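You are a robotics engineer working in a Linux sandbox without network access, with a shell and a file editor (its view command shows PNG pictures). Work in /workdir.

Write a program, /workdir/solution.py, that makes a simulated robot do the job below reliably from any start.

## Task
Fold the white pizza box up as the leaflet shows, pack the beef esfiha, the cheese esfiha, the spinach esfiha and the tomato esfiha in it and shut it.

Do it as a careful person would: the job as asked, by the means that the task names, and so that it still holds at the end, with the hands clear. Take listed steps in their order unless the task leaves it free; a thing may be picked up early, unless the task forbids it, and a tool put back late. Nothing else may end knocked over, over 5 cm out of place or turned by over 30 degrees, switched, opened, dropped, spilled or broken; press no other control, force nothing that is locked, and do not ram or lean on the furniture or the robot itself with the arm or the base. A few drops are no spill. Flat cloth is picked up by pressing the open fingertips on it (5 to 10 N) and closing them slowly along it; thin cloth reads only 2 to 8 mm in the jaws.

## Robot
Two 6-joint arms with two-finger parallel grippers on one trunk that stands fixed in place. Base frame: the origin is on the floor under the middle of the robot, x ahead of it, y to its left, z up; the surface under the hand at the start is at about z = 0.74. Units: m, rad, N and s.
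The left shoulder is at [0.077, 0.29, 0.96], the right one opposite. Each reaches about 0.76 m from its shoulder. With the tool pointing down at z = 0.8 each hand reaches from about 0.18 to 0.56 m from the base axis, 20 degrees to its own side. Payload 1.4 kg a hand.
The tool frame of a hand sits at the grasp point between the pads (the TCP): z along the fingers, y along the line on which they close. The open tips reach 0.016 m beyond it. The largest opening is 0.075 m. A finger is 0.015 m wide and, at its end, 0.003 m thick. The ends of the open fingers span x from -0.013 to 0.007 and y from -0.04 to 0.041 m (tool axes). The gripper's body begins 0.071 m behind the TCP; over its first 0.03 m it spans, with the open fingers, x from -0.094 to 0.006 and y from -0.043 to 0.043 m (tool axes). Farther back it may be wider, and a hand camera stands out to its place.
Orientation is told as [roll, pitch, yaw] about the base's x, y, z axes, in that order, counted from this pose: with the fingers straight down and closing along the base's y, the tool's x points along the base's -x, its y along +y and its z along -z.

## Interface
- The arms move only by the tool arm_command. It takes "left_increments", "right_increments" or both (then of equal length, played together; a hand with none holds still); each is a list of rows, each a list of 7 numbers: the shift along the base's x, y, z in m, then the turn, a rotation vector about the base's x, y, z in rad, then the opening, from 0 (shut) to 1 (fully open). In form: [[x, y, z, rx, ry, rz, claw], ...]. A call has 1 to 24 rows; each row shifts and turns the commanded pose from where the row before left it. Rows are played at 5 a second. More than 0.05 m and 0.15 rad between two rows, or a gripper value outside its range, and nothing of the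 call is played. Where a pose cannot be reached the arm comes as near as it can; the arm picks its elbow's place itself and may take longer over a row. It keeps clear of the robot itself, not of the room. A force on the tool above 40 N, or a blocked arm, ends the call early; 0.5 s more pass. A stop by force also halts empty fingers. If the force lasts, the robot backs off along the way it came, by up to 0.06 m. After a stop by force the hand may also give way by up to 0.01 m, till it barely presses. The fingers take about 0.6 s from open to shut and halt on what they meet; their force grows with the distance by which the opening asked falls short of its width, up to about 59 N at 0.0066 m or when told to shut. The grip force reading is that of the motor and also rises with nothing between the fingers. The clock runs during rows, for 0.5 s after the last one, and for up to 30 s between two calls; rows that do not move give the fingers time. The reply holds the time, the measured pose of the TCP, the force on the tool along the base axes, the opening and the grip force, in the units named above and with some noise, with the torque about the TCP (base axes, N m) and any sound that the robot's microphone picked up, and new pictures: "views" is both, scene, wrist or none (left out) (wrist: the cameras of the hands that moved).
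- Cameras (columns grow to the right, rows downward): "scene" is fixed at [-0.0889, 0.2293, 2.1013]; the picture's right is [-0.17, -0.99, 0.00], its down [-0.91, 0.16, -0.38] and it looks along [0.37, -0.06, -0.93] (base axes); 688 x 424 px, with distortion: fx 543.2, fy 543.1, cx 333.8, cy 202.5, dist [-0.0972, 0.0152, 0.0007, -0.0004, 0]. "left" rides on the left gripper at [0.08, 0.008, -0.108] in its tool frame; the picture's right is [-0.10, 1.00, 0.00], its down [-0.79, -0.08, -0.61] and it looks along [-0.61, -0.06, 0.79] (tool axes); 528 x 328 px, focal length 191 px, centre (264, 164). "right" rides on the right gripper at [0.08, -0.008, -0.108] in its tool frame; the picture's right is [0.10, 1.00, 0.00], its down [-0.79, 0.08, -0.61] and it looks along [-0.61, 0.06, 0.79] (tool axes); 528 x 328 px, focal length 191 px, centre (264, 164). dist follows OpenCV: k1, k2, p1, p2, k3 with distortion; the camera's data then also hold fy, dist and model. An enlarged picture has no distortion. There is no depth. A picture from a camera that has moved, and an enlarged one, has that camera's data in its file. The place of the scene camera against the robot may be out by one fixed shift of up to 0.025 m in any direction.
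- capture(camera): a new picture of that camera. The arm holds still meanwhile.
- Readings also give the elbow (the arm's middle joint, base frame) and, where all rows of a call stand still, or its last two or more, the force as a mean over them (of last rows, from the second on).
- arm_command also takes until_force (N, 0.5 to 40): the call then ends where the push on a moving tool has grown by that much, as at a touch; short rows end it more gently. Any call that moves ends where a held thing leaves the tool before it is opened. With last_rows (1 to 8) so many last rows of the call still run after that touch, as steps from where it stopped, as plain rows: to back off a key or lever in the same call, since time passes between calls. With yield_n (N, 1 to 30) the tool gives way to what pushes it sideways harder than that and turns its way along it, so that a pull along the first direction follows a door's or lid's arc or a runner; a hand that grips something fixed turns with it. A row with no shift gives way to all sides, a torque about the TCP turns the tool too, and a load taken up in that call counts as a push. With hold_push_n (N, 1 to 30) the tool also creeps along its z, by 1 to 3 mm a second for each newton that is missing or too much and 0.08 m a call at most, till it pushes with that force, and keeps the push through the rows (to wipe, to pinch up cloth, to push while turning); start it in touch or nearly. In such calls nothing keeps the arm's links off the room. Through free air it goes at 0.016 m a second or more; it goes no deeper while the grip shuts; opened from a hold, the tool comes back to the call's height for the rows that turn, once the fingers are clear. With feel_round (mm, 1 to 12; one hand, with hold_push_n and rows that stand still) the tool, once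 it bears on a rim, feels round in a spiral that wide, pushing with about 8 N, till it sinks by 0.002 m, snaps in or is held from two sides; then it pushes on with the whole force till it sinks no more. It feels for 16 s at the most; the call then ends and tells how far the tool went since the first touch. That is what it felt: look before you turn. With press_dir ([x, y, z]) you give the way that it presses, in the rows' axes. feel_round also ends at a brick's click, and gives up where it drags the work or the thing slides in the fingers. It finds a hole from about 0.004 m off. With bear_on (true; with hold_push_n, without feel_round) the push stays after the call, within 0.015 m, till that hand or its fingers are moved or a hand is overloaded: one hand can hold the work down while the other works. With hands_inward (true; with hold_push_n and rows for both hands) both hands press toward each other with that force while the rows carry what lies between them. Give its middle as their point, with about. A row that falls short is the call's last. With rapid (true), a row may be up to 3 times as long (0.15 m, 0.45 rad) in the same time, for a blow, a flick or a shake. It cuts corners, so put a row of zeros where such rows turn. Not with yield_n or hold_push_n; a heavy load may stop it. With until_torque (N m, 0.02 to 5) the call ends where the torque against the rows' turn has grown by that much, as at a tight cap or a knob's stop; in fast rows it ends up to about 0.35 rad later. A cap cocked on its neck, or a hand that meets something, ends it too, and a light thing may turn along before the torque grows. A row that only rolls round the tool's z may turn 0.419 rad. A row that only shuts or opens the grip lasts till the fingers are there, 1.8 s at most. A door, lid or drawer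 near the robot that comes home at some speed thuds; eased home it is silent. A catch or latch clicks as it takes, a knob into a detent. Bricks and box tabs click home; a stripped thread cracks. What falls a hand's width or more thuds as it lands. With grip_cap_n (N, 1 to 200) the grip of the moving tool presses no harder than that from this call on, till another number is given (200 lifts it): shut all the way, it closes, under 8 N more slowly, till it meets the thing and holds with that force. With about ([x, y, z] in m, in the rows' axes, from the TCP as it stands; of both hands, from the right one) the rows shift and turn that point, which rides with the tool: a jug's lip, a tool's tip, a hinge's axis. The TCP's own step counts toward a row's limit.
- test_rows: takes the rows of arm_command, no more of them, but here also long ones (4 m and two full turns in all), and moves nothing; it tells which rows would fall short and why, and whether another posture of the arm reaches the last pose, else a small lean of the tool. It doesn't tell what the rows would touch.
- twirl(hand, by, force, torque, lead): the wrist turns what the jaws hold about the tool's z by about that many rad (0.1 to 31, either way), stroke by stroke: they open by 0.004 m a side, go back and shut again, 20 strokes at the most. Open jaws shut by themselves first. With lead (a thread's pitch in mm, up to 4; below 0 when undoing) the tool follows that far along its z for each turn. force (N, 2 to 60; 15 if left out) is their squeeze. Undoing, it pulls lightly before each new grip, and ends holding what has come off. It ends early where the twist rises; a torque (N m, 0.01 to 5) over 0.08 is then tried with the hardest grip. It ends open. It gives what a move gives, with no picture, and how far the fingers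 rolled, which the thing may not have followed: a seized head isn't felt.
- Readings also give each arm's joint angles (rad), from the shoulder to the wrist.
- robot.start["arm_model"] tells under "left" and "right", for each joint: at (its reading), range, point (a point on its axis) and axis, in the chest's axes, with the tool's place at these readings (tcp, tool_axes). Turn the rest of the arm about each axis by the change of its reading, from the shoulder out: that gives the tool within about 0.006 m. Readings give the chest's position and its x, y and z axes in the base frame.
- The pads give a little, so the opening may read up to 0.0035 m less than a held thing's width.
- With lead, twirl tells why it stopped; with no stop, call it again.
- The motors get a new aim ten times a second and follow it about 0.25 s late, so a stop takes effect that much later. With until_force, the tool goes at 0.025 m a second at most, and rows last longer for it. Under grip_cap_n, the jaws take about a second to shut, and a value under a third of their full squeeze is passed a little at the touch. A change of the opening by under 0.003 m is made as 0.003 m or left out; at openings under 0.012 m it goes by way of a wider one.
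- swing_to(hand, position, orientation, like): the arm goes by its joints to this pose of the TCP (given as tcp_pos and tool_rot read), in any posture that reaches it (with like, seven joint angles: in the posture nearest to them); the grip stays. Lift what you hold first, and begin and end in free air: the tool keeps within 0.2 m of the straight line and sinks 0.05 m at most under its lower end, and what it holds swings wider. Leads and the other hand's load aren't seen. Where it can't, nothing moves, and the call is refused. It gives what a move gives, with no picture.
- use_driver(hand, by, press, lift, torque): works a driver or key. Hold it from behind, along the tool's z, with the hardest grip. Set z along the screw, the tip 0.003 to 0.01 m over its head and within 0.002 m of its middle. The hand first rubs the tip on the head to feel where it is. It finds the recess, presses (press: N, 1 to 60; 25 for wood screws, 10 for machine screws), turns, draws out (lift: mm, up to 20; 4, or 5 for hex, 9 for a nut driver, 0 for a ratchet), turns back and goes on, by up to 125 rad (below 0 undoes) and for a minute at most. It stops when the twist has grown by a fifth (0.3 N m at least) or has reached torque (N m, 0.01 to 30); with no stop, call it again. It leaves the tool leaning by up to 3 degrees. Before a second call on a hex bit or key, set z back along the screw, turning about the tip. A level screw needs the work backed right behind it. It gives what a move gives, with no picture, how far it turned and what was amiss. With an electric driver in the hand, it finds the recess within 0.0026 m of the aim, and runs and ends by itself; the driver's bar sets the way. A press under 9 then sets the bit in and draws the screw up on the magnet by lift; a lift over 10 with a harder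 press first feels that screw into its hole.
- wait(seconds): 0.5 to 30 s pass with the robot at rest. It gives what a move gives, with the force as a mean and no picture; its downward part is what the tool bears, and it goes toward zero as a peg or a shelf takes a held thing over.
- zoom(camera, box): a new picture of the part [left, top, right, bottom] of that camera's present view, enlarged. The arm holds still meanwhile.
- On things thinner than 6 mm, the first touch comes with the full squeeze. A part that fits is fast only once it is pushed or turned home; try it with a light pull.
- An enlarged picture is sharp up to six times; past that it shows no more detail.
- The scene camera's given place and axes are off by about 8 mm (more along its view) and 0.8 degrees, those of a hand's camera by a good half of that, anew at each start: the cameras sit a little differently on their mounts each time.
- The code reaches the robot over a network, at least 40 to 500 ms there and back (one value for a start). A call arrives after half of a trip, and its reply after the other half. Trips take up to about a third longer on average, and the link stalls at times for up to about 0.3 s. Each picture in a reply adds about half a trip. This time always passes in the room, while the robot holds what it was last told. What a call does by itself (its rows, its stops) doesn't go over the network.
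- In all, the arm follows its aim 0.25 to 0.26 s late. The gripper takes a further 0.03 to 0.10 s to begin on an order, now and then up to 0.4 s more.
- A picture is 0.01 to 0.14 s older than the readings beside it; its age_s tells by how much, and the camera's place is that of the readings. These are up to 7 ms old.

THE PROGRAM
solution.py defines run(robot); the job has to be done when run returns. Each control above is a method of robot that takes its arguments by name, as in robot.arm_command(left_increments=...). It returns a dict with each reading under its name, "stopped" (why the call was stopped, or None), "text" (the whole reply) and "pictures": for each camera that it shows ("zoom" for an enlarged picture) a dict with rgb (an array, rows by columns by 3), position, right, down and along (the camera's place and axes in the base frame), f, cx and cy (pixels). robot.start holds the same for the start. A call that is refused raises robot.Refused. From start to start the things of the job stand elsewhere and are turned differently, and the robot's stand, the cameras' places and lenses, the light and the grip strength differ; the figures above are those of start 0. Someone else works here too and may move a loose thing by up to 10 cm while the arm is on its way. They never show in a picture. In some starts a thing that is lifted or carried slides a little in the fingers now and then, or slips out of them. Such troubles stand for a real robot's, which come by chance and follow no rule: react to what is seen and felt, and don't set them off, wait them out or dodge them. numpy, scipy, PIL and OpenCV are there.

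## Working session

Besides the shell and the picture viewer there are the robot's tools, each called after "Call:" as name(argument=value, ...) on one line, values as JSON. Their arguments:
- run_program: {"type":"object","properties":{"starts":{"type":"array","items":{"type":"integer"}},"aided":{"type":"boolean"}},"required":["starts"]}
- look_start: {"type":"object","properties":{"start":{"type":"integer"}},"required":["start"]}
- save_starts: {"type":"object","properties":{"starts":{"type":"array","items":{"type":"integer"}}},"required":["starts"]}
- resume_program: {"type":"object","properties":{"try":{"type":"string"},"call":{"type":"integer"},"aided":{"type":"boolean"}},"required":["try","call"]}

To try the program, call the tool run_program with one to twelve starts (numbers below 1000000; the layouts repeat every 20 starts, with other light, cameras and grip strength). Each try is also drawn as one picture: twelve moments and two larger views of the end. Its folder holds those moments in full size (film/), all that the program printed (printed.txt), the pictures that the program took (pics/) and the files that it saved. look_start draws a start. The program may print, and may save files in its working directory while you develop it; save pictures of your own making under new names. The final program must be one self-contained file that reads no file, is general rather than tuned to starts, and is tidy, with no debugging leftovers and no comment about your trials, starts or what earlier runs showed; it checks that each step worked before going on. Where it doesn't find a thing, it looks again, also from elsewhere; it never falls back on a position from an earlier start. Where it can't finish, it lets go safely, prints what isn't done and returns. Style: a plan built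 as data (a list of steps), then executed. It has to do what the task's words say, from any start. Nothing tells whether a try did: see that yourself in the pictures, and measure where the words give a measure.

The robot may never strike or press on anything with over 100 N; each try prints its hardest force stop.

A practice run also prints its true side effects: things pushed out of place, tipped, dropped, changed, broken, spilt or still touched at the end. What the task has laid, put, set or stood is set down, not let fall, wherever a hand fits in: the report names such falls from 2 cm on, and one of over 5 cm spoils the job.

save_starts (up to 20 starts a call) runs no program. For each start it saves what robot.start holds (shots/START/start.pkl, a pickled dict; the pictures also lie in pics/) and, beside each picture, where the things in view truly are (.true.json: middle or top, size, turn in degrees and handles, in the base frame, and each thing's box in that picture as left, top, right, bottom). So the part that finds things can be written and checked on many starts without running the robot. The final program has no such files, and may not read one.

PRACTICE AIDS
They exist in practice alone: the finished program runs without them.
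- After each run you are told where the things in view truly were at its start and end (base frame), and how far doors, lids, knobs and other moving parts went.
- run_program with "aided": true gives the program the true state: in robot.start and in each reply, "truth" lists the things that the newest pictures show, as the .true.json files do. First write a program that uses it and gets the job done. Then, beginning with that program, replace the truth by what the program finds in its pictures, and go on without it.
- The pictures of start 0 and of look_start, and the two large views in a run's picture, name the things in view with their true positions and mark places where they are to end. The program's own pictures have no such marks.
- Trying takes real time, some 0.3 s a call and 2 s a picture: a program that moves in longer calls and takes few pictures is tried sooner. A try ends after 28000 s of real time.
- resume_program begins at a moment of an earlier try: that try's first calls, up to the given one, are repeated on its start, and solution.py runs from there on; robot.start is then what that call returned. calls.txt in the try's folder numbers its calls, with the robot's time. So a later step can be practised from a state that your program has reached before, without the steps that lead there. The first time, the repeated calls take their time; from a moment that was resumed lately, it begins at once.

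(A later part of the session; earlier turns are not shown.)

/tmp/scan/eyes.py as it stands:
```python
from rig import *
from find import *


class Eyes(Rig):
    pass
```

```bash
cd /workdir/dev && sed -n 1,330p job.py
```

```text
from eyes import *

CREASE = .34
HOPELESS = 30
BRACE = vec(.55, .55, 0)
FLAT = pose(p=UP * CARD / 2)
AHEAD = vec(0, -1, 0)
SPOTS = np.c_[grid((.042, -.042), (.044, -.04)), [CARD] * 4]
HEEL = vec(-.026, 0, -.02)  # From a fingertip to where the finger's slanting edge leaves the card that it pinches.
INSIDE = (-.055, -.025, 0, .025, .055)


def lowest_tip(R):
    """The corner of the fingertip that comes down first."""
    return TIP + np.clip(-R[..., 2, :1] * .05, -.006, .006) * vec(1, 0, 0)


def edgewise(heading, flip):
    """A hand that lies in the flat card's plane, pointing this way, with a finger on either face."""
    return spin(UP, heading) @ np.c_[(0, 1, 0), UP, (1, 0, 0)] @ spin(UP, 180 * flip)


def free_edge(name, states):
    """In each state, in the box's axes: the middle of a panel's free edge, the way out to it and the way in which it folds."""
    _, hinge, axis, outline = PANELS[name]
    out = np.cross(UP, axis)
    T = np.array([panel_poses(FLAT, state)[name] for state in states])
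    reach = ((outline - hinge[:2]) @ out[:2]).max() - (.003 if name == 'inner' else 0)
    return apply(T, hinge + out * reach), T[:, :3, :3] @ out, T[:, :3, 2]


def outer_face(name, states, reach):
    """In each state, in the box's axes: the place on a panel's outer face this far from its hinge, the way in which it folds and the way out along it."""
    _, hinge, axis, _ = PANELS[name]
    T = np.array([panel_poses(FLAT, state)[name] for state in states])
    along = T[:, :3, :3] @ np.cross(UP, axis)
    return apply(T, hinge - UP * CARD / 2) + along * np.reshape(reach, (-1, 1)), T[:, :3, 2], along


class Grasp:
    """Ways to set a hand across a hinge of the flat card: a place along it, either way round, tilted across it and along it."""

    def __init__(self, name, along, flip, wedge, lean):
        self.name, self.along, self.flip, self.wedge, self.lean = name, *(np.asarray(a)[..., None] for a in (along, flip, wedge, lean))
        self.axis = PANELS[name][2]
        self.out = np.cross(UP, self.axis)

    def attitude(self, wedge, lean=None):
        return spin(self.axis, -wedge) @ spin(self.out, self.lean if lean is None else lean) @ np.c_[-self.axis, self.out, -UP] @ spin(UP, 180 * self.flip)

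    def finger(self, outward):
        """The point of a fingertip that lies this far outward from the middle of the jaws."""
        return lowest_tip(self.attitude(self.wedge)) + ((1 - 2 * self.flip) * outward)[..., None] * vec(0, 1, 0)

    def pushing(self, states, depth, outward=WIDE / 2, wedge=None):
        """Poses in which a fingertip, so deep past the panel's edge, holds it in these states: the outer finger's pad, or the inner one's back."""
        wedge = self.wedge if wedge is None else wedge
        edge, radial, normal = free_edge(self.name, states)
        angle = np.degrees(np.arctan2(radial[:, 2], radial @ self.out) + 1) % 360 - np.degrees(1)
        face = spin(self.axis, np.maximum(angle, 90 - wedge + 11 * (outward <= 0))) @ self.out
        tips = edge - normal * CARD / 2 - np.asarray(depth)[..., None] * face + self.along[..., None] * self.axis
        return placed(self.attitude(wedge), self.finger(outward), tips)

    def level(self):
        return Grasp(self.name, *(a[..., 0] for a in (self.along, self.flip, self.wedge, 0 * self.lean)))


class Hands(Eyes):
    """What the hands can do with the card."""

    def __init__(self, robot):
        super().__init__(robot)
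        self.chance, self.failures, self.set_down = np.random.default_rng(0), 0, set()

    def waver(self, n):
        """Chance additions to the cost of n ways, so that a step that has failed is not tried in just the same way again."""
        return self.chance.random(n) * min(self.failures, 3) * .4

    def holds(self, h, us, vs, force):
        """The ways in which a hand can press on the card where it lies on the table, with their cost."""
        spots = grid(us, vs)
        at = apply(self.world.base, np.c_[spots, np.full(len(spots), CARD / 2)])
        heading = self.heading(h, at.mean(0))
        g = grid(np.arange(-105, 106, 35), (0, 12, 24, 34, 42, 50), (-75, -50, -25, 0, 25, 50, 75))
        g = g[(g[:, 1] > 0) | (g[:, 2] == 0)]
        R = down(heading + g[:, 0], g[:, 1], heading + g[:, 2])
        T = placed(R, lowest_tip(R), at[:, None]).reshape(-1, 4, 4)
        off_middle = (((spots - spots.mean(0)) / (np.ptp(spots, axis=0) / 2)) ** 2).sum(1)
        cost = ((g[:, 1] / 70) ** 2 + (.1 * off_middle + squeeze(at[:, 0] - self.near - .01, .005))[:, None]).ravel()
        cost += squeeze(self.world.chain[h].solve(T)[1], .015)
        keep = np.argsort(cost)[:2500]
        S = self.stance(h, T[keep], 0, force)
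        cost = cost[keep] + squeeze(S.reach, .015) / 2 + squeeze(S.body, .014) + self.waver(len(keep)) / 2
        keep = np.argsort(cost)[:1200]
        return S.part(keep), cost[keep]

    def pair(self, h, paths, cost, grip, us, vs, states, push=NONE):
        """Picks one of a working hand's paths, and a pose for the other hand to hold the card down meanwhile, in line with the push."""
        push = self.world.base[:3, :3] @ push
        forces = np.outer(np.arange(paths.shape[1]) < 2, push)
        S = self.stance(h, paths, grip, forces)
        cost = cost + self.waver(len(cost)) + squeeze(S.reach.min(1), .012) + squeeze(np.minimum(S.body.min(1), self.stance(h, paths[:, 0], grip, -UP * 8).body + .006), .01)
        cost += squeeze(S.gap_to_things(cKDTree(self.others()), tips=1).min(1), .015)
        if push.any():
            J = self.world.chain[h].jacobian(S.q[:, 0], apply(paths[:, 0], TIP) - unit(push) * WIDE / 2)[:, :3]
            lift = (J * J[:, 2:] * (1 / STIFFNESS + FLEX)).sum(-1)
            cost += np.maximum(lift @ unit(push) / lift[:, 2], 0) ** 2
        best = HOPELESS, 0, None
        if cost.min() > HOPELESS:
            return best
        holds, hold_cost = self.holds(other(h), us, vs, -UP * 24 - push * BRACE)
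        cloud, crowding = self.cloud(*states), np.full(len(hold_cost), np.nan)
        for i in np.argsort(cost)[:25]:
            total = cost[i] + hold_cost + np.cross(apply(holds.T, TIP) - apply(paths[i, 0], TIP), push)[:, 2] ** 2 + np.nan_to_num(crowding)
            for some in np.array_split(np.argsort(total), 12):
                if total[some[0]] > best[0] - .03:
                    break
                total[some] += squeeze(holds.part(some).gap_to_arm(S.part(i)), .02)
                new = some[np.isnan(crowding[some]) & (total[some] < best[0])]
                crowding[new] = squeeze(holds.part(new).gap_to_things(cloud), .012)
                total[new] += crowding[new]
                best = min(best, (total[some].min(), i, holds.T[some[total[some].argmin()]]), key=lambda plan: plan[0])
        return best

    def footing(self, grasp):
        """For each way to take a flat panel's edge: whether the finger has the table under it, and whether it has room beside the table."""
        edge = free_edge(grasp.name, [{}])[0] + grasp.along * grasp.axis
        x = apply(self.world.base, edge[:, None] + grid((-.012, .012), (-.012, .022)) @ np.array([grasp.axis, grasp.out]))[..., 0]
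        return x.min(1) > self.near + .003, x.max(1) < self.near - .003

    def feel(self, h, T, point, level=TABLE):
        """Lowers a point of the hand onto a level surface to learn how high the hand truly is."""
        W, ch = self.world, self.world.chain[h]
        lever = ch.jacobian(ch.solve(T)[0], apply(T, point))[2] ** 2
        give, flex = (lever / STIFFNESS).sum(), lever @ FLEX
        T = moved(T, UP * (level + .003 - apply(T, point)[2]))
        for depth in np.arange(0, .014 + 14 * give, max(4 * give, .001)):
            self.go(h, T, force=-UP * depth / give)
            at, read = apply(W.tool(h), point), self.last[h + '_force'][2]
            borne = ((at[2] - level - .003 + depth) / give + read) / 2
            if depth and (borne > 6 and read < 2 * borne - 4 or read > 12):
                too_high = at[2] + max(borne, read) * flex - level
                self.trace('felt', h, point, vec(depth / give, borne, too_high * 1000))
                if too_high > .016:
                    raise Trouble('the hand has come down on something')
                return W.touched(h, at, too_high, .0005 + 2.5 * flex)
        raise Trouble('the table is not where it was seen')

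    def begin(self, h, T, grip, hold, force):
        """Brings a hand to where it starts its work, and has the other one press the card down."""
        self.travel(**{other(h): (moved(hold, UP * .015), 0), h: (T, grip)})
        self.see(h)
        self.hold(other(h), hold, force)
        self.see(h)

    def hold(self, h, T, force):
        self.feel(h, T, lowest_tip(T[:3, :3]), TABLE + CARD)
        self.play({h: [(T, None, -UP * force * share) for share in (.2, .4, .6, .8, .9, 1)]})
        self.holding[h] = -UP * force, BRACE

    def local(self, h):
        """The true pose of a tool in the box's axes."""
        return inv(self.in_world(np.eye(4))) @ self.tool(h)

    def keep_to(self, h, T, otherwise):
        """Checks that a hand has got to its pose: one that is far off has met more resistance, or less, than the card offers."""
        if np.abs((self.local(h) - T)[1:3, 3]).max() > .018:
            raise Trouble(otherwise)

    def let_go(self, h, away=UP * .015):
        T, push = self.goal[h], self.push[h]
        self.holding.pop(h, None)
        self.play({h: [(T, None, push * share) for share in (.6, .3, 0)] + [(moved(T, away), None, NONE)]})

    def path(self, poses, forces=NONE, grips=None):
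        """Poses and forces, given in the box's axes, as a path to play."""
        poses = self.in_world(poses.reshape(-1, 4, 4))
        return list(zip(poses, np.broadcast_to(grips, len(poses)), np.broadcast_to(forces, (len(poses), 3)) @ self.world.base[:3, :3].T))

    def work(self, h, poses, forces=NONE, grips=None, **kw):
        """Takes a hand through poses and forces given in the box's axes, while the holding hand leans against it."""
        paths = {h: self.path(poses, forces, grips)}
        if other(h) in self.holding:
            force, share = self.holding[other(h)]
            paths[other(h)] = [(self.goal[other(h)], None, force - push * share) for _, _, push in paths[h]]
        self.play(paths, **kw)

    def prise(self, h, grasp, states, push, lever):
        """Lifts a flat panel: one corner of a fingertip raises its cut edge a little by friction, and the other corner is rolled under it."""
        edge, radial, normal = free_edge(grasp.name, states)
        edge, side = edge - normal * CARD / 2 + grasp.along * grasp.axis, np.sign(grasp.lean)
        corner = TIP + (1 - 2 * grasp.flip) * vec(side[0] * .006, WIDE / 2, 0)
        lifts = np.maximum(CREASE / lever - push * radial[:, 2], 0)

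        def poses(at, lean, yaw):
            return placed(spin(UP, side * yaw) @ grasp.attitude(grasp.wedge, side * lean), corner, at)

        def where():
            return apply(self.local(h), corner)
        outside, full = poses(edge[0] + grasp.out * .007, 0, 8)[0], abs(grasp.lean[0])
        self.work(h, moved(outside, UP * .008))
        self.feel(h, self.in_world(outside), corner + (1 - 2 * grasp.flip) * vec(0, .003, 0))
        self.work(h, moved(outside, UP * .0007 - np.outer((0, 3, 7, 7, 7, 7, 7, 7), grasp.out / 1000)), np.outer((0, 0, 0, .2, .4, .6, .8, 1), -grasp.out * push) - UP)
        self.trace('in', h, corner, '')
        gap = UP * min(.09 * lever, .005)
        legs = [(edge[0] + gap * part, [0], [8], lifts[0] * share) for part, share in ((.6, .2), (.9, .3), (1, .3))]
        legs += [(edge[0] + gap, full * vec(.3, .65, 1, 1, 1), [8, 8, 8, 2, -4], lifts[0] * .2)]
        legs += [(at, [full], [-4], lift) for at, lift in zip(edge[1:], lifts[1:])]
        lag = 0
        for at, lean, yaw, lift in legs:
            self.work(h, poses(at + UP * lag, vec(*lean), vec(*yaw)), UP * lift - grasp.out * push)
            miss = where() - at
            self.trace('prise', h, corner, np.round(miss * 1000, 1))
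            lag = np.clip(lag - .8 * miss[2], -.006, .015)
            if miss @ grasp.out < -.02:
                self.work(h, poses(at + UP * .03, full, 0))
                raise Trouble('the edge slipped off the finger')

    def scoop(self, h, grasp, states, push, lever):
        """Lifts a flat panel that overhangs the table, with a finger's pad under its edge."""
        poses, radial = grasp.level().pushing(states, .009), free_edge(grasp.name, states)[1]
        lifts = np.maximum(CREASE / lever - push * radial[:, 2], 0)
        self.work(h, moved(poses[0], np.outer((10, 10, 3, 0, 0, 0, 0, 0), grasp.out / 1000) + np.outer((.02, 0, 0, 0, 0, 0, 0, 0), UP)), np.outer((0, 0, 0, .2, .4, .6, .8, 1), -grasp.out * push))
        self.work(h, poses, np.outer(lifts, UP) - grasp.out * push)
        self.trace('scoop', h, TIP, np.round((self.local(h) - poses[-1])[:3, 3] * 1000))

    def trace(self, *a):
        pass


class Job(Hands):
    def fold_over(self, name, push, most, dwell, alongs, vs, hands):
        """Gets under a flat panel's edge and holds the panel so far over, and for so long, that it springs back to upright."""
        W, lever = self.world, np.ptp(PANELS[name][3][:, 0])
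        flat, g = W.angles[name] < 10, grid(alongs, (0, 1), (5, 10, 15), (-15, 15))
        on_table, overhangs = self.footing(Grasp(name, *g.T))
        cost = .3 * (g[:, 0] / .1) ** 2 + ((g[:, 2] - 12) / 20) ** 2 + HOPELESS * (flat & ~on_table & ~overhangs)
        g[:, 2] += 12 * overhangs
        angles = np.linspace(max(W.angles[name] - 8, 12), most, 24)
        states = [{name: a} for a in angles]
        depth, grips = np.interp(angles, (12, 45), (.005, lever / 4)), np.interp(angles, (30, 90), (WIDE, .026))
        ways = Grasp(name, *g.T)
        first = ways.level().pushing([{}] if flat else states[:1], 0 if flat else depth[0])
        paths = self.in_world(np.concatenate([first, ways.pushing(states, depth, grips / 2)[:, [0, 5, 10, 15, 20, 23]]], 1))
        plans = [(*self.pair(h, paths, cost, .05, ways.out[0] * vec(-.005, .01, .025), vs, states[12::5], -ways.out * push * flat), h) for h in hands]
        cost, i, hold, h = min(plans, key=lambda plan: plan[0])
        yield cost
        self.trace('plan', None, None, (h, [round(float(p[0]), 2) for p in plans], g[i] * (1000, 1, 1, 1), apply(inv(W.base) @ hold, TIP)[:2] * 1000))
        grasp, cracking = Grasp(name, *g[i]), [{name: a} for a in (0, 11, 17, 24, 31, 37)]
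        self.begin(h, moved(paths[i, 0], W.base[:3, :3] @ grasp.out * .008 + UP * .035), WIDE, hold, 26)
        if flat:
            (self.scoop if overhangs[i] else self.prise)(h, grasp, cracking, push, lever)
            self.work(h, moved(self.local(h), np.outer((0, 0, 0, .012), grasp.out)), np.outer((.6, .3, 0, 0), -grasp.out * push))
        _, radial, normal = free_edge(name, states)
        poses = grasp.pushing(states, depth, grips / 2)
        forces = normal * np.interp(angles - angles[0], (0, 18), (0, 1))[:, None] * np.interp(angles, (130, 150), (7, 11))[:, None]
        forces -= radial * np.interp(angles, (12, 20, 60), (0, 4, 0))[:, None] * flat
        self.work(h, moved(poses[0], grasp.out * .01 - UP * .002))
        self.work(h, poses, forces, grips)
        self.trace('over', h, grasp.finger(vec(grips[-1] / 2))[0], '')
        self.call('wait', seconds=dwell)
        self.trace('over', h, grasp.finger(vec(grips[-1] / 2))[0], '')
        back = np.flatnonzero(angles > 62)[::-1]
        self.work(h, poses[back], forces[back] * np.linspace(1, 0, len(back))[:, None], grips[back])
        self.work(h, moved(poses[back[-1]], UP * .035))
        self.let_go(other(h))
        W.doubt(**{k: (-16, 8) for k in FOLDS if PANELS[k][0] == name})

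    def raise_side(self, name):
        return self.fold_over(name, 13, 150, 8, (-.05, -.025, 0, .025, .05), (-.06, -.03, 0, .03, .06), HANDS)

    def crease_wing(self, name):
        return self.fold_over(name, 16, 160, 1, np.sign(PANELS[name][1][0]) * vec(.025, .01, -.01, -.03), (.175, .19, .205, .22, .24), ['left'])

    def slide(self, target):
        """Takes the box by a standing wall and slides it to a new place."""
        W, grasps, cost = self.world, [], []
        g = grid((0, 1), (-.04, 0, .04), (-40, -20, 0, 20, 40))
        for name in self.standing():
            R = Grasp(name, *g.T[[1, 0]], 0 * g[:, 0], g[:, 2]).attitude(np.zeros((len(g), 1)))[:, 0]
            middle, inward, _ = outer_face(name, [W.angles], .023)
            grasps += list(placed(R, TIP, middle + inward * (.005 if name == 'front' else .0015) + g[:, 1:2] * PANELS[name][2]))
            cost += list((g[:, 2] / 60) ** 2 + (g[:, 1] / .1) ** 2)
        grasps, cloud = np.array(grasps), self.cloud(leave=('front', 'top', 'inner', 'sideN', 'sideF'))
        paths, best = self.in_world(self.way_to(target) @ grasps[:, None]), (np.inf,)
        for h in HANDS:
            S = self.stance(h, np.concatenate([paths, moved(paths[:, [0, -1]], UP * .05)], 1), .04)
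            total = cost + squeeze(S.reach.min(1), .02) + squeeze(S.body.min(1), .02) + squeeze(S.gap_to_things(cKDTree(self.others())).min(1), .015)
            total += squeeze(self.stance(h, paths[:, 0], .04).gap_to_things(cloud), .008) + self.waver(len(total))
            best = min(best, (total.min(), total.argmin(), h))
        cost, i, h = best
        yield cost
        wall = self.standing()[i // len(g)]
        self.trace('plan', None, None, (round(cost, 2), h, wall, g[i % len(g)]))
        self.travel(**{other(h): (PARK[other(h)], None), h: (moved(paths[i, 0], UP * .045), .04)})
        self.see(h)
        self.work(h, grasps[[i] * 2])
        self.work(h, grasps[[i] * 6], grips=0, grip_cap_n=25)
        self.trace('pinched', h, TIP, self.last[h + '_opening'] * 1000)
        held = inv(self.tool(h)) @ W.base
        self.play({h: [(moved(T, UP * .003), None, NONE) for T in paths[i]] + [(paths[i, -1], None, NONE)]}, step=.012, turn=.06)
        now = self.tool(h) @ held
        W.base = box_pose(*now[:2, 3], np.arctan2(now[1, 0], now[0, 0]))
        self.play({h: [(paths[i, -1], .04, NONE)] * 3 + [(moved(paths[i, -1], UP * .05), None, NONE)]}, grip_cap_n=200)
        W.doubt(**{wall: (max(W.angles[wall], 84), 4)})

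    def standing(self):
        return [name for name in ('sideN', 'sideF', 'front') if self.world.angles[name] > 65]

    def way_to(self, target):
        """Five poses from the box's place to another, in its own axes."""
        shift, shares = inv(self.world.base) @ target, np.linspace(0, 1, 5)
        return pose(rot(np.outer(shares, rotvec(shift[:3, :3]))), np.outer(shares, shift[:3, 3]))

    def pack(self, name):
        """Lifts an esfiha with a light grip and sets it down in a free corner of the box."""
        h, lift, yaws, tilts = 'right', UP * .065, np.arange(-100, 101, 10), np.arange(0, 41, 8)
        there = [at for k, at in self.food.items() if k != name and self.in_box(k)]
        spots = apply(self.in_world(np.eye(4)), SPOTS)
        spot = spots[np.argmax([min([np.linalg.norm(at - taken) for taken in there] + [.07]) for at in spots])]

        def around(at, yaw, tilt):
            yaw = yaw + self.heading(h, at)
            return placed(down(yaw, tilt, yaw), TIP - UP * .005, at + UP * .009)

        def costs(at, opening):
            T = around(at, yaws, tilts[:, None])
            S = self.stance(h, np.array([T, moved(T, lift)]), opening)
            cost = squeeze(S.own.min(0), .015) + squeeze(S.gap_to_things(self.cloud(leave=[name])).min(0), .008)
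            return cost + (yaws / 200) ** 2 + (tilts[:, None] / 80) ** 2
```

```bash
cd /workdir/dev && sed -n 330,600p job.py
```

```text
            return cost + (yaws / 200) ** 2 + (tilts[:, None] / 80) ** 2
        put_cost = costs(spot, .064)
        yield put_cost.min()
        self.look_for_food(name)
        for _ in range(5):
            was, g = self.food[name], grid(tilts, yaws, yaws)
            opening = .066 if self.in_box(name) else WIDE
            cost = (costs(was, opening)[:, :, None] + put_cost[:, None]).ravel() + ((g[:, 1] - g[:, 2]) / 200) ** 2 + self.waver(len(g))
            best = np.argsort(cost)[:60]
            arcs = np.stack([around(was + (spot - was) * t + lift, g[best, 1:] @ (1 - t, t), g[best, 0]) for t in np.linspace(0, 1, 9)], 1)
            cost = cost[best] + squeeze(self.stance(h, arcs, .055).own.min(1), .012)
            self.trace('plan', None, None, (g[best[cost.argmin()]], round(cost.min(), 2)))
            if cost.min() > HOPELESS / 2:
                raise Trouble('the fingers do not get round it')
            arc = arcs[cost.argmin()]
            self.travel(right=(moved(arc[0], -UP * .01), opening))
            if (pick := self.close_in(h, name, moved(arc[0], -lift))) is not None:
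                return self.carry(h, name, pick, arc, moved(arc[-1], -lift - UP * .001))
        raise Trouble('it is not where it was')

    def close_in(self, h, name, pick):
        """Comes down to just over an esfiha, looking on the way. Gives the pose in which to grip it, or None if it has been moved."""
        was, view = self.food[name], self.picture(h)
        if name not in self.food_in(view):
            self.look_for_food(name)
        elif np.linalg.norm(self.food[name] - was) < .012:
            pick = moved(pick, self.food[name] - was)
            self.go(h, moved(pick, UP * .023))
            shift = food_shift(view, self.picture(h), self.food[name])
            self.trace('shift', None, None, np.r_[self.food[name] - was, shift] * 1000)
            if np.linalg.norm(shift) < .009:
                return pick
            self.look_for_food(name)
        return None

    def carry(self, h, name, pick, arc, put):
        self.go(h, moved(pick, UP * .008))
        self.feel(h, pick, lowest_tip(pick[:3, :3]), FOOD_FLOOR)
        self.play({h: [(pick, None, NONE)] * 2})
        self.play({h: [(pick, 0, NONE)] * 10}, grip_cap_n=4)
        self.trace('gripped', h, TIP, (self.last[h + '_opening'] * 1000, self.last[h + '_finger_force']))
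        for leg in (moved(pick, UP * vec([.004])), moved(pick, UP * vec([.03], [.065])), arc[1:], moved(put, UP * vec([.03], [.012], [.004], [0], [0])), []):
            if not .04 < self.last[h + '_opening'] < .062:
                raise Trouble('it is not in the fingers')
            self.carrying = pick, put
            self.play({h: [(T, None, NONE) for T in leg]}, step=.02, turn=.1, carrying=True)
            self.trace('carry', h, TIP, (self.last[h + '_opening'] * 1000, self.last[h + '_finger_force']))
        self.play({h: [(put, .064, NONE)] * 4})
        self.carrying, self.food[name] = (), apply(put, TIP) * (1, 1, 0) + UP * FOOD_FLOOR
        self.set_down.add(name)
        self.play({h: [(moved(put, UP * .07), None, NONE)]}, grip_cap_n=200)

    def in_box(self, name):
        return name in self.food and np.abs(apply(inv(self.world.base), self.food[name])[:2]).max() < .075

    def twist(self, name, tip, heading, leans, firsts, lasts, us, vs, rests, ends):
        """Pinches a panel and twists it past its angle of rest, while the folds that carry it go to their ends. A lesser twist is held for longer."""
        W, (parent, hinge, axis, _) = self.world, PANELS[name]

        def poses(ways, shares, ends=ends, back=False):
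            flip, lean, first, last = ways.T
            start = {**W.angles, **rests} if back else W.angles
            first = start[name] + first * (not back)
            carrier = np.array([panel_poses(FLAT, {**start, **{k: start[k] + (a - start[k]) * t for k, a in ends.items()}})[parent] for t in shares])
            turn = turn_about(hinge, axis, np.radians(first[:, None] + np.outer(last - first, shares)))
            R, out = edgewise(heading + lean, flip), np.cross(UP, axis)
            return carrier @ turn @ placed(R, TIP, vec(*tip, 0) + np.outer(np.maximum(-R @ HEEL @ out - .016, 0), out))[:, None]
        g, shares, away = grid((0, 1), leans, firsts, lasts), np.linspace(0, 1, 7), pose(p=-UP * .05)
        paths = self.in_world(np.concatenate([poses(g, [0]) @ away, poses(g, [0], back=True) @ away, poses(g, shares)], 1))
        cost = (g[:, 1] / 50) ** 2 + ((g[:, 2] - firsts[0]) / 40) ** 2 + (lasts[0] - g[:, 3]) / 25
        cost += squeeze(self.stance('left', self.in_world(poses(g, shares, {})), .003).gap_to_things(self.cloud(leave=[name] + [parent] * (parent != 'lid')), .045).min(1), .003)
        plans = [(*self.pair(h, paths, cost, .003, us, vs, [{name: lasts[0]}]), h) for h in HANDS]
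        cost, i, hold, h = min(plans, key=lambda plan: plan[0])
        yield cost
        self.trace('plan', None, None, (h, [round(float(p[0]), 2) for p in plans], g[i], apply(inv(W.base) @ hold, TIP)[:2] * 1000))
        path, back = poses(g[i:i + 1], np.linspace(0, 1, 15))[0], poses(g[i:i + 1], np.linspace(1, 0, 7), back=True)[0]
        swing = apply(poses(g[i:i + 1] * (1, 1, 0, 1), [0])[0, 0], TIP) - apply(path[0], TIP)
        over, grip = moved(path[0], swing / 2), .034 + np.linalg.norm(swing)
        self.begin(h, self.in_world(over @ away), grip, hold, 18)
        self.work(h, np.array([over, path[0], path[0], path[0]]), grips=(grip, .012, 0, 0))
        self.trace('pinched', h, TIP, self.last[h + '_opening'] * 1000)
        if not .001 < self.last[h + '_opening'] < .005:
            raise Trouble('the card is not between the fingers')
        self.work(h, path)
        self.call('wait', seconds=2.5 + .6 * float(lasts[0] - g[i, 3]))
        self.trace('twisted', h, TIP, '')
        self.work(h, back)
        self.work(h, back[-1], grips=.025)
        self.work(h, back[-1] @ away)
        self.let_go(other(h))
        W.doubt(**{k: (None, 5) for k in lineage(parent)})

    def fold_ear(self, name):
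        W, side, (s, end) = self.world, PANELS[name][0], np.sign(PANELS[name][1][:2])
        upright = {side: 90} if W.angles[side] < 80 else {}
        vs = [-.055, 0, .055] + [-.175, -.125] * bool(W.angles['front'] < 10) + [.19, .25] * bool(W.angles['lid'] + W.angles['back'] < 10)
        return self.twist(name, (s * .118, end * .128), 90 + s * 90, (-24, -12, 0, 12, 24), (-10, 5, 20), (164, 158, 151, 144), (-.055, 0, .055), vs, {name: 90, **upright}, upright)

    def crease_flap(self):
        return self.twist('flap', (0, .343), -90, (-45, -30, -15, 0, 15, 30, 45), (0,), (130, 123, 115), INSIDE, INSIDE, {'flap': 68}, {'back': 15})

    def raise_lid(self):
        """Prises up the end of the lid and takes it up until the back wall stands."""
        W, h = self.world, 'left'
        # back, lid, flap, tilt of the hand (degrees), depth (mm), push on the face and toward the box (N)
        rise = vec((1, .5, 0, 25, 4, .5, 5), (1.5, 1, 0, 42, 7, .5, 4), (3, 2.5, 0, 42, 18, 1, 3), (8, 7, 1, 42, 22, 1.5, 0), (20, 10, 1, 42, 22, 1.5, 0),
                   (35, 9, 1, 42, 22, 1.5, 0), (50, 9, 1, 40, 22, 1.5, 0), (65, 9, 1, 38, 22, 1.5, 0), (80, 9, 1, 35, 22, 1.5, 0), (90, 15, 2, 35, 22, 2, 0),
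                   (90, 30, 2, 35, 22, 2, 0))
        states = [dict(zip(('back', 'lid', 'flap'), row)) for row in rise]
        g = grid((-.04, 0, .04), (0, 1), (5, 10, 15), (-15, 15))
        ways = Grasp('flap', *g.T)
        paths = self.in_world(np.concatenate([ways.level().pushing([{}], 0), ways.pushing(states, rise[:, 4] / 1000, wedge=rise[:, 3])], 1))
        cost = .3 * (g[:, 0] / .1) ** 2 + ((g[:, 2] - 12) / 20) ** 2 + HOPELESS * ~self.footing(ways)[0]
        cost, i, hold = self.pair(h, paths, cost, WIDE, INSIDE, INSIDE, states[-3:], -ways.out * 6)
        yield cost
        self.trace('plan', None, None, (cost, g[i] * (1000, 1, 1, 1), apply(inv(W.base) @ hold, TIP)[:2] * 1000))
        grasp = Grasp('flap', *g[i])
        self.begin(h, moved(paths[i, 0], W.base[:3, :3] @ grasp.out * .008 + UP * .035), WIDE, hold, 22)
        self.prise(h, grasp, [{}], 8, .27)
        poses = grasp.pushing(states, rise[:, 4] / 1000, wedge=rise[:, 3])
        forces = free_edge('flap', states)[2] * rise[:, 5:6] - np.outer(rise[:, 6], grasp.out)
        for k in range(len(poses)):
            self.work(h, poses[k], forces[k])
            self.trace('rise', h, TIP, np.round((self.local(h) - poses[k])[1:3, 3] * 1000))
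        self.work(h, np.r_[poses[:4:-1], moved(poses[5], vec((0, .03, 0), (0, .09, .04)))])
        self.let_go(other(h))
        W.doubt(flap=(None, 3))

    def roll_front(self):
        """Raises the front wall and rolls its end over the ears with one finger, then pinches the double wall till its tabs take."""
        W, h = self.world, 'right'
        # front, top, inner, tilt of the hand (degrees), depth or opening (mm), push on the face and toward the box (N)
        rise = vec((3, 2, 1, 25, 4, 1, 7), (4, 3, 2, 42, 7, 1, 6), (8, 6, 5, 42, 18, 1.5, 5), (14, 8, 7, 42, 20, 3.5, 1), (25, 8, 7, 42, 20, 3.5, 0),
                   (40, 7, 6, 40, 20, 3, 0), (55, 5, 5, 35, 20, 3, 0), (70, 5, 5, 28, 20, 3, 0), (90, 6, 6, 20, 18, 4, 0))
        roll = vec((40, 0, 0, 30, 52, 0, 0), (65, 3, 3, 30, 52, 2, 0), (90, 6, 6, 28, 52, 4, 0), (91, 20, 10, 26, 52, 7, 0), (91, 40, 8, 24, 54, 6, 0),
                   (91, 60, 8, 22, 56, 6, 0), (91, 80, 8, 20, 56, 6, 0), (90, 90, 15, 16, 52, 7, 0), (90, 90, 30, 10, 44, 7, 0), (90, 90, 45, 4, 36, 6, 0),
                   (90, 90, 60, 0, 27, 4, 0), (90, 90, 75, 0, 18, 2, 0), (90, 90, 90, 0, 10, 0, 0))

        def states(table):
            return [dict(zip(('front', 'top', 'inner'), row)) for row in table]

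        def forces(table):
            return free_edge('inner', states(table))[2] * table[:, 5:6] + np.outer(table[:, 6], (0, 1, 0))

        def rising(grasp):
            return grasp.pushing(states(rise), rise[:, 4] / 1000, wedge=rise[:, 3])

        def rolling(flip, lean):
            depth = np.interp(np.arange(-len(roll), 0), (-5, -3, -1), (.012, .003, .004))
            return Grasp('inner', 0 * flip, flip, 0 * flip, lean).pushing(states(roll), depth, -roll[:, 4] / 2000 - .002 * (roll[:, 3] > 12), roll[:, 3])
        flat, g = W.angles['front'] < 25, grid((-.02, 0, .02), (1,), (5, 10, 15), (-15, 15), (-20, -10, 0, 10, 20))
        roll[:, :3] = np.maximum(roll[:, :3], [min(W.angles[name], 75) for name in ('front', 'top', 'inner')])
        ways = Grasp('inner', *g.T[:4])
        paths = [ways.level().pushing([{}], 0), rising(ways)[:, [1, 5, 8]]] * int(flat) + [rolling(g[:, 1], g[:, 4])[:, ::2]]
        paths = self.in_world(np.concatenate(paths, 1))
        cost = .3 * (g[:, 0] / .1) ** 2 + ((g[:, 2] - 12) / 20) ** 2 + (g[:, 4] / 40) ** 2 + HOPELESS * (flat & ~self.footing(ways)[0])
        cost, i, hold = self.pair(h, paths, cost, .05, (-.05, -.025, 0, .025, .05), (0, .02, .04, .06), states(roll)[2::4], -ways.out * 10)
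        yield cost
        self.trace('plan', None, None, (cost, g[i] * (1000, 1, 1, 1, 1), apply(inv(W.base) @ hold, TIP)[:2] * 1000))
        grasp = Grasp('inner', *g[i, :4])
        self.begin(h, moved(paths[i, 0], W.base[:3, :3] @ grasp.out * (.008 if flat else .05) + UP * .035), WIDE, hold, 26)
        if flat:
            self.prise(h, grasp, [{}], 10, .1)
            poses = rising(grasp)
            for k in range(len(poses)):
                self.work(h, poses[k], forces(rise)[k])
                self.trace('rise', h, TIP, np.round((self.local(h) - poses[k])[1:3, 3] * 1000))
                self.keep_to(h, poses[k], 'the wall does not rise')
            self.work(h, np.r_[poses[:4:-1], moved(poses[5], vec((0, -.02, 0), (0, -.09, 0)))])
        poses, self.clicks = rolling(g[i, 1], g[i, 4]), 0
        self.work(h, moved(poses[0], grasp.out * .05), grips=roll[0, 4] / 1000)
        for k in range(len(poses)):
            self.work(h, poses[k], forces(roll)[k], roll[k, 4] / 1000)
            self.trace('roll', h, TIP, (np.round((self.local(h) - poses[k])[1:3, 3] * 1000), self.last[h + '_opening'], self.last[h + '_finger_force']))
            self.keep_to(h, poses[k], 'the wall does not roll over')
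        self.latch(h, poses[-1])
        self.work(h, poses[-1], grips=.03, grip_cap_n=200)
        self.work(h, moved(poses[-1], UP * .06))
        self.let_go(other(h))
        W.doubt(fearN=(90, 2), fearF=(90, 2), sideN=(90, 2), sideF=(90, 2))

    def latch(self, h, T):
        """Pinches the double wall, rocking to lift its tabs over the floor, then strokes it down with an ever lighter grip till both tabs click."""
        for rock in (0, 8, 14, 14):
            rocked = placed(spin((1, 0, 0), rock) @ T[:3, :3], TIP, apply(T, TIP))
            self.work(h, np.array([T] * 4 + [rocked] * 3 + [T] * 2), grips=0, grip_cap_n=200)
            self.trace('down', h, TIP, (rock, self.last[h + '_opening'] * 1000, self.last[h + '_finger_force']))
            if self.last[h + '_opening'] < .004:
                raise Trouble('the wall is not between the fingers')
            for cap in (32, 24, 17, 13, 10):
                if self.last[h + '_opening'] < .0115 and self.clicks < 2:
                    self.work(h, np.array([T] * 3), -UP * (10 if cap > 30 else 20), grip_cap_n=cap)
                    self.trace('down', h, TIP, (cap, self.last[h + '_opening'] * 1000, self.last[h + '_finger_force']))
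            self.work(h, T)
            if self.clicks > 1:
                return
            self.work(h, np.array([T] * 3), grips=.018, grip_cap_n=200)

    def pointing(self, h, hinge, tips, tilts, grip, outward):
        """Poses that bring a fingertip to these places, the hand pointing inward across a hinge and leaning as suits the arm."""
        g = grid((0, 1), (-30, -20, -10, 0, 10, 20, 30))
        grasp = Grasp(hinge, 0 * g[:, 0], g[:, 0], 45 + 0 * g[:, 0], g[:, 1])
        poses = placed(grasp.attitude(tilts + 0 * g[:, :1]), grasp.finger(np.reshape(outward, -1)), tips)
        S = self.stance(h, self.in_world(np.concatenate([moved(poses[:, :1], grasp.out * .05), poses], 1)), grip)
        cost = (g[:, 1] / 30) ** 2 + squeeze(S.reach.min(1), .02) + squeeze(S.body.min(1), .02) + squeeze(S.gap_to_things(cKDTree(self.others()), 1).min(1), .02)
        return cost.min(), poses[cost.argmin()]

    def shut(self):
        """The left hand brings the lid over and ends astride the back edge, while the right one backs the front wall."""
        W = self.world
        # back, lid, tilt of the hand (degrees), fingertip from the hinge and opening (mm), push on the face and toward the hinge (N)
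        over = vec((45, 10, 55, 165, 20, .6, 0), (56, 12, 55, 160, 20, .9, .3), (62, 13, 55, 125, 40, 1.2, .6), (68, 14, 55, 90, 70, 1.8, .9),
                   (74, 15, 55, 65, 70, 2.5, 1.2), (84, 17, 52, 55, 70, 3.2, 1), (90, 22, 50, 55, 70, 4, 0), (90, 32, 47, 55, 70, 5, 0),
                   (90, 45, 43, 55, 70, 5, 0), (90, 58, 40, 55, 70, 5, 0), (90, 68, 37, 55, 70, 4.5, 0))
        now = W.angles['back'], min(W.angles['lid'], 60)
        over = over[over[:, :2].sum(1) > min(sum(now), 150)]
        over = np.r_[[(*now, *over[0, 2:5], 0, 0)], over]
        tips, normal, along = outer_face('lid', [dict(back=a, lid=b) for a, b in over[:, :2]], over[:, 3] / 1000)
        grips, off = over[:, 4] / 1000, -normal[0] * .022
        cost, left = self.pointing('left', 'lid', tips, over[:, 2], .07, -grips / 2 - .001)
        right = self.pointing('right', 'front', vec((0, -.0985, .028)), vec(45), 0, 0)[1][0]
        yield cost + self.pointing('right', 'front', vec((0, -.13, .11), (0, -.07, .11), (0, -.08, .04)), vec(40, 12, 14), .06, 0)[0]
        self.travel(right=(self.in_world(moved(right, AHEAD * .025 + UP * .01)), 0), left=(self.in_world(moved(left[0], off - AHEAD * .045)), grips[0]))
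        self.see('right')
        self.work('right', moved(right, np.outer((.015, .005, .001), AHEAD)))
        self.holding['right'] = NONE, vec(.8, .8, 0)
        self.work('left', moved(left[0], np.array([off - AHEAD * .045, off])))
        self.work('left', left, normal * over[:, 5:6] - along * over[:, 6:], grips, step=.012)
        self.trace('over', 'left', TIP, np.round((self.local('left') - left[-1])[1:3, 3] * 1000))
        self.let_go('right', W.base[:3, :3] @ AHEAD * .03)
        W.doubt(.003, 1, back=(90, 1), lid=(68, 4))
        self.tuck_flap()

    def tuck_flap(self):
        """With the left hand behind the back wall, the right one comes astride the lid's end: one finger bends the flap in, the other takes the lid down."""
        W, h = self.world, 'right'
        astride, push = inv(self.in_world(np.eye(4))) @ self.goal['left'], self.push['left'] @ W.base[:3, :3]
        self.work(h, moved(self.pointing(h, 'front', vec((0, -.13, .1)), vec(40), .06, 0)[1][0], vec((0, -.01, -.03), (0, 0, .015))), grips=.06)
        self.see(h)
        lid, flap = min(W.angles['lid'], 71), W.angles['flap']
        # lid, flap (degrees), outer fingertip from the flap's hinge and off its face (mm), push on the flap and on the lid (N)
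        tuck = vec((lid - 4, flap, 31, 14, 0, 0), (lid, flap, 31, 3, 0, 0), (73, 78, 31, 0, 1, 1), (73, 94, 31, 0, 3, 1), (73, 110, 30, 0, 4.5, 1), (77, 110, 30, 0, 4.5, 1.5),
                   (80.5, 107, 26, 0, 4, 1.5), (81.5, 94, 21, 0, 2, 1.5), (83, 90, 15, 22, 0, 1.5), (87, 90, 15, 24, 0, 3), (91, 90, 15, 24, 0, 4), (91, 90, 15, 24, 0, 7))
        states = [dict(back=90, lid=a, flap=b) for a, b in tuck[:, :2]]
        outer, normal, _ = outer_face('flap', states, tuck[:, 2] / 1000)
        inner, inward, _ = outer_face('lid', states, .152)
        outer, forces = outer - normal * tuck[:, 3:4] / 1000, normal * tuck[:, 4:5] + inward * tuck[:, 5:]
        span = inner - outer
        poses = self.pointing(h, 'front', (outer + inner) / 2, np.degrees(np.arctan2(span[:, 2], span[:, 1])), .05, 0)[1]
        lag = NONE
        for k, (T, force, grip) in enumerate(zip(poses, forces, np.linalg.norm(span, axis=1))):
            self.play({h: self.path(moved(T, lag), force, grip), 'left': self.path(astride, push * (k < 3) - force * (0, .8, 0))})
            miss = (self.local(h) - T)[:3, 3]
            self.trace('tuck', 'right', TIP, (np.round(miss[1:] * 1000), round(grip * 1000)))
            lag = np.clip(lag - miss * (0, .7, .7), (0, -.01, -.005), (0, .015, .005))
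        self.let_go('left', W.base[:3, :3] @ vec(0, .02, .04))
        self.trace('home', 'right', TIP, '')
        self.let_go(h, UP * .05)
        self.trace('home', 'right', TIP, '')
```

```bash
cd /workdir/dev && cat steps.py eyes.py
```

```text
from job import *

# words: what the step is called. action, part: the method that does it. folds: the angles at which a try may leave them; the last is the aim.
# slack: how far short of its aim the first fold may stay. home: where the box best stands for the step (x, y, yaw). Angles are in degrees.
Step = namedtuple('Step', 'words action part folds slack home')
WALLS, LID = (.37, .13, -3), (.365, .1, 0)
UPRIGHT = 0, 22, 45, 68, 110, 89
# Stages follow each other; the steps of one stage may go in any order.
PLAN = [
    [Step(f'raise the {words} side wall', 'raise_side', (name,), {name: UPRIGHT}, 6, WALLS) for words, name in (('far', 'sideF'), ('near', 'sideN'))],
    [Step(f'fold in the {words} ear', 'fold_ear', (name,), {name: UPRIGHT}, 5, WALLS)
     for words, name in (('far front', 'fearF'), ('far back', 'bearF'), ('near front', 'fearN'), ('near back', 'bearN'))],
    [Step('roll the front wall over the ears', 'roll_front', (),
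          dict(inner=(0, 0, 1, 4, 28, 57, 70, 60, 98), top=(0, 0, 1, 20, 48, 52, 25, 60, 81), front=(0, 20, 43, 50, 52, 52, 52, 75, 90)), 14, WALLS)],
    [Step(f'fold in the {words} wing', 'crease_wing', (name,), {name: UPRIGHT}, 11, LID) for words, name in (('far', 'wingF'), ('near', 'wingN'))],
    [Step('raise the back wall and the lid', 'raise_lid', (), dict(back=(0, 12, 25, 35), lid=(0, 0, 2, 9)), 12, LID)],
    [Step('fold in the flap', 'crease_flap', (), dict(flap=(0, 0, 22, 45, 68, 68, 68), back=(10, 22, 30, 26, 14, 36, 26)), 12, LID)],
    [Step(f'pack the {name} esfiha', 'pack', (name,), {}, 0, LID) for name in FILLINGS],
    [Step('shut the lid', 'shut', (),
          dict(lid=(9, 9, 15, 30, 45, 58, 78, 78, 86, 86, 94), back=(15, 35, 45, 47, 52, 58, 86, 86, 87, 87, 88), flap=(68, 68, 68, 68, 68, 72, 68, -7, 88, 88, 86),
               wingN=(90,) * 8 + (-7, 90, 90), wingF=(90,) * 8 + (90, -7, 90)), 7, LID)],
]
EASY, MOST_TRIES = 1.7, 8


class Worker(Job):
    """Takes the steps of the plan: makes room for each, does it, and looks whether it is done."""

    def done(self, step, tries=0):
        if step.action == 'pack':
            return self.in_box(*step.part) and (step.part[0] in self.set_down or tries > 2)
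        short = [angles[-1] - self.world.angles[name] for name, angles in step.folds.items()]
        return short[0] < step.slack + min(3 * max(tries - 1, 0), 6) and max(short) < 40

    def cost(self, step, base):
        """How hard a step is with the box at this place."""
        here, self.world.base = self.world.base, base
        cost = next(getattr(self, step.action)(*step.part))
        self.world.base = here
        return cost

    def room(self, places):
        """How much room the card has at these places: to the stands, the robot, the table's edge and the tray."""
        card = card_cloud(np.eye(4), self.world.angles)[::17]
        pts = apply(places, card)
        x, high = pts[..., 0], card[:, 2] > .025
        room = [self.far - .008 - x.max(-1), x[..., high].min(-1, initial=1) - .18, np.minimum(x.mean(-1), places[..., 0, 3]) - self.near - .05]
        if self.tray is not None:
            room.append((np.abs(apply(inv(self.tray), pts[..., ~high, :])[..., :2]) - TRAY).max(-1).min(-1) - .015)
        return np.min(room, 0)

    def make_room(self, step, cost):
        """Slides the box to a place where a step is easier, if there is one."""
        W = self.world
        g = grid(np.arange(.29, .54, .01), np.arange(.02, .3, .015), np.arange(-21, 22, 7))
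        places = box_pose(g[:, 0], g[:, 1], g[:, 2] * DEG)
        g = (g - step.home) / (.03, .06, 12)
        odds = np.where(self.room(places) > 0, (g ** 2).sum(1), np.inf)
        best, least = (cost - .4, None), min(self.room(W.base), 0) - .003
        for _ in range(14):
            i = odds.argmin()
            if best[0] < EASY - .4 or odds[i] == np.inf:
                break
            odds += 3 * np.exp(-((g - g[i]) ** 2).sum(1) * 2)
            odds[i] = np.inf
            if self.room(W.base @ self.way_to(places[i])).min() > least:
                cost = self.cost(step, places[i])
                self.trace('place', None, None, (np.round(g[i] * (30, 60, 12) + vec(1000, 1000, 1) * step.home), round(cost, 1)))
                if cost < best[0]:
                    best = min(best, (cost + max(next(self.slide(places[i])) - 1.5, 0), places[i]), key=lambda place: place[0])
        if best[1] is not None:
            self.do(self.slide(best[1]))
            self.survey()

    def do(self, action):
        if next(action) > HOPELESS / 2:
            raise Trouble('the hands cannot get at it')
        next(action, None)

    def attempt(self, step, cost):
        W, caution = self.world, 0
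        before = {name: W.angles[name] for name in step.folds}
        try:
            if cost > EASY and self.standing():
                self.make_room(step, cost)
            self.do(getattr(self, step.action)(*step.part))
            W.doubt(**{name: (angles[-1], 7) for name, angles in step.folds.items()})
        except Trouble as trouble:
            print(f'While trying to {step.words}: {trouble}.')
            caution = (W.caution + .004) * isinstance(trouble, OutOfReach)
            self.back_off()
            W.doubt(.01, 3, **{k: (None, 10) for name in step.folds for k in lineage(name)})
        W.caution = 0
        guesses = [before] + [dict(zip(step.folds, angles)) for angles in zip(*step.folds.values())]
        self.survey(guesses)
        if step.folds and not self.done(step):
            self.survey(guesses, 1 + self.failures % 3)
        W.caution = caution

    def prepare(self):
        self.find_blank()
        self.learn_arm('left')
        self.find_stands()
        self.learn_arm('right')
        self.find_tray()
        self.find_edge()

    def take(self, stage):
        tries = {step.words: 0 for step in stage}
        while todo := [step for step in stage if not self.done(step, tries[step.words])]:
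            costs = []
            while len(costs) < len(todo) and min(costs, default=np.inf) > EASY:
                costs.append(self.cost(todo[len(costs)], self.world.base))
            step = todo[np.round(costs, 1).argmin()]
            self.failures = tries[step.words]
            if self.failures == MOST_TRIES:
                raise Trouble(f'{MOST_TRIES} tries to {step.words} have failed')
            self.attempt(step, min(costs) + 2 * (self.failures in (3, 6)))
            tries[step.words] += 1
            self.failures = 0
from rig import *

# Where to look for the esfihas: how far before the stands, y, and the hand's yaw.
FOOD_LOOKS = (.2, -.2, 80), (.2, -.32, 70), (.2, -.08, 80), (.17, -.25, 0), (.31, -.25, 0), (.25, -.42, 50)
# Where to look at the box from: the hand, its distance and its yaw.
BOX_LOOKS = ('left', .2, 0), ('left', .17, -60), ('right', .17, 60), ('left', .24, 50)


class Eyes(Rig):
    """Finds things with the hands' cameras."""

    def look_from(self, h, at, distance, yaw, slant=0):
        """A view with the fingers pointing at a place from this far, as nearly at this slant as the arm can."""
        heading, g = self.heading(h, at), grid((-25, 0, 25), (0, 8, 16, 24, 32, 40), (-40, -20, 0, 20, 40), (1, .8, 1.25))
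        T = placed(down(yaw + g[:, 0], g[:, 1], heading + g[:, 2]), np.outer(distance * g[:, 3], (-.12, 0, 1)), at)
        S = self.stance(h, T, WIDE)
        cost = ((g - (0, 0, 0, 1)) ** 2 / vec(60, np.inf, 90, .4) ** 2).sum(1) + 8 * (1 - T[:, :3, 2] @ down(yaw, slant, yaw)[:, 2])
        cost += squeeze(S.own, .02) + squeeze(S.gap_to_things(self.cloud(), tips=-1, most=.02), .02)
        targets = {other(h): (PARK[other(h)], None), h: (T[cost.argmin()], WIDE)}
        try:
            self.travel(**targets)
        except Trouble:
            self.back_off()
            self.travel(**targets)
        return self.picture(h)

    def locate(self, view, places, guesses=()):
        """Fits the box where it is believed to be, failing that at other places, then with other guesses at its folds. Gives the fit, or None."""
        W = self.world
        best = W.fit([view], 2)
        if best.share < .72:
            _, pts, along, free = rim_points(W.base, W.angles, view.prior[:3, 3])
            view.T, before = view.prior, W.P.copy()
            starts = best_places(view, places, apply(inv(W.base), pts), along @ W.base[:3, :3], free, .016, 5)
            W.doubt(.015, 4)
            elsewhere = max((W.fit([view], 1, T) for T in starts), key=lambda fit: fit.score)
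            if elsewhere.score > best.score + 6:
                best = elsewhere
            else:
                W.P = before
        for guess in guesses:
            if best.share < .72:
                fit = W.fit([view], int(best.share < .66), best.base, {**best.angles, **guess})
                best = fit if fit.score > best.score + 2 else best
        best = best.among([{k: W.angles[k] for guess in guesses for k in guess}, *guesses])
        self.trace('locate', None, None, (round(best.share, 2), round(best.score), round(best.lead, 1)))
        if best.share > .5 and best.score > 10:
            W.accept(best)
            return best
        return None

    def nearby(self):
        """Poses to which someone may have moved the box."""
        shifts = grid(*[np.arange(-.12, .121, .012)] * 2, np.arange(-32, 33, 4))
        return self.world.base @ pose(spin(UP, shifts[:, 2]), shifts * (1, 1, 0))

    def find_blank(self):
        W = self.world
        places = box_pose(*grid(np.arange(.15, .7, .015), np.arange(-.15, .45, .015), np.radians(np.arange(-48, 49, 4))).T)
        W.doubt(.05, 10)
        found = any(self.locate(W.view(h, self.last['pictures'][h]), places) for h in HANDS)
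        for y, tilt in ((.3, 0), (.15, 25), (.35, 25)):
            if not found:
                self.travel(right=(PARK['right'], WIDE), left=(pose(down(0, tilt), (.3, y, 1.02)), WIDE))
                found = self.locate(self.picture('left'), places)
        if not found:
            raise Trouble('no pizza box is to be seen')
        self.far = card_cloud(W.base, W.angles)[:, 0].max() + .02

    def learn_arm(self, h):
        """Looks at the flat blank in several postures, and at the fingertips, to learn where the hand truly is."""
        W, side = self.world, np.sign(self.world.chain[h].points[0][1])
        for v, distance, roll in ((.07, .15, 0), (0, .09, 65), (.04, .04, 20), (0, .1, -60), (.09, .1, -20)):
            at = apply(W.base, vec(0, v * side, 0))
            self.locate(self.look_from(h, at, distance, self.heading(h, at) + roll * side), self.nearby())
            if distance < .05:
                W.see_tips(h, self.call('zoom', camera=h, box=[170, 110, 358, 227])['pictures']['zoom'])

    def find_stands(self):
        W, views = self.world, []
        for v, yaw in ((.12, -80), (.05, 80), (.25, -70), (.15, 0)):
            views.append(self.look_from('left', apply(W.base, vec(0, v, 0)), .2, yaw))
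            self.locate(views[-1], self.nearby())
            if len(views) > 1 and (far := foot_of_stands(views, card_cloud(W.base, W.angles))):
                self.far = far
                return
        raise Trouble('the free part of the table is not to be made out')

    def find_edge(self):
        """Looks ahead from close to the robot for the table's near edge."""
        W, views = self.world, []
        for h, y in (('right', -.14), ('left', .44), ('left', .14)):
            self.travel(**{other(h): (PARK[other(h)], None), h: (pose(down(), (.245, y, .9)), WIDE)})
            views.append(self.picture(h))
        self.near = table_edge(views, np.r_[card_cloud(W.base, W.angles), self.others()], self.far)
        self.trace('table', None, None, (self.near, self.far))

    def food_in(self, view):
        found = find_food(view, self.far)
        self.food.update(found)
        return found

    def look_for_food(self, *names):
        """Looks at these esfihas where they were last seen, and then all over the table and into the box."""
        W, missing = self.world, set(names)
        last = [self.food[name] for name in names if name in self.food]
        looks = [('right', np.mean(last, 0), .2 if len(names) > 1 else .13, 80)] if last else []
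        looks += [('right', vec(self.far - x, y, TABLE), .22, yaw) for x, y, yaw in FOOD_LOOKS] + [('left', W.base[:3, 3], .2, 0)]
        for h, at, distance, yaw in looks:
            view = self.look_from(h, at, distance, yaw)
            missing -= set(self.food_in(view))
            if not missing:
                return view
        raise Trouble('no ' + ' or '.join(sorted(missing)) + ' esfiha is to be seen')

    def find_tray(self):
        for _ in range(2):
            view = self.look_for_food(*FILLINGS)
        self.tray = find_tray(view, np.array(list(self.food.values())))
        self.trace('food', None, None, None)

    def survey(self, guesses=(), first=0):
        """Sees where the box stands and, looking on till a view decides it, which guess at some folds is right. The lid's height is seen aslant."""
        W, folds, found = self.world, {k for guess in guesses for k in guess}, False
        W.doubt(.004, 1.2)
        for k, (h, distance, yaw) in enumerate(BOX_LOOKS[first:] + BOX_LOOKS[:first]):
            at = card_cloud(W.base, W.angles, set(PANELS) - folds if folds and k + first else ()).mean(0) * (1, 1, 0) + UP * TABLE
            at, slant = (apply(W.base, vec(0, .12, .06)), 24) if 'back' in folds else (at, 0)
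            with suppress(Trouble):
                view = self.look_from(h, at, distance, yaw, slant)
                if fit := self.locate(view, self.nearby(), guesses):
                    found = True
                    self.food_in(view)
                    if fit.lead > 3:
                        return
                    W.doubt(**dict.fromkeys(folds, (None, 7)))
        if not found:
            raise Trouble('the box is not to be seen')

    def see(self, h):
        """Checks from close by that the box is where it was, and sets the hand right against it."""
        W = self.world
        W.doubt(.001, .2)
        fit = W.fit([self.picture(h)], 1)
        self.trace('see', None, None, (round(fit.share, 2), round(fit.score)))
        if fit.share < .4:
            raise Trouble('the box is not where it was')
        W.accept(fit)
```

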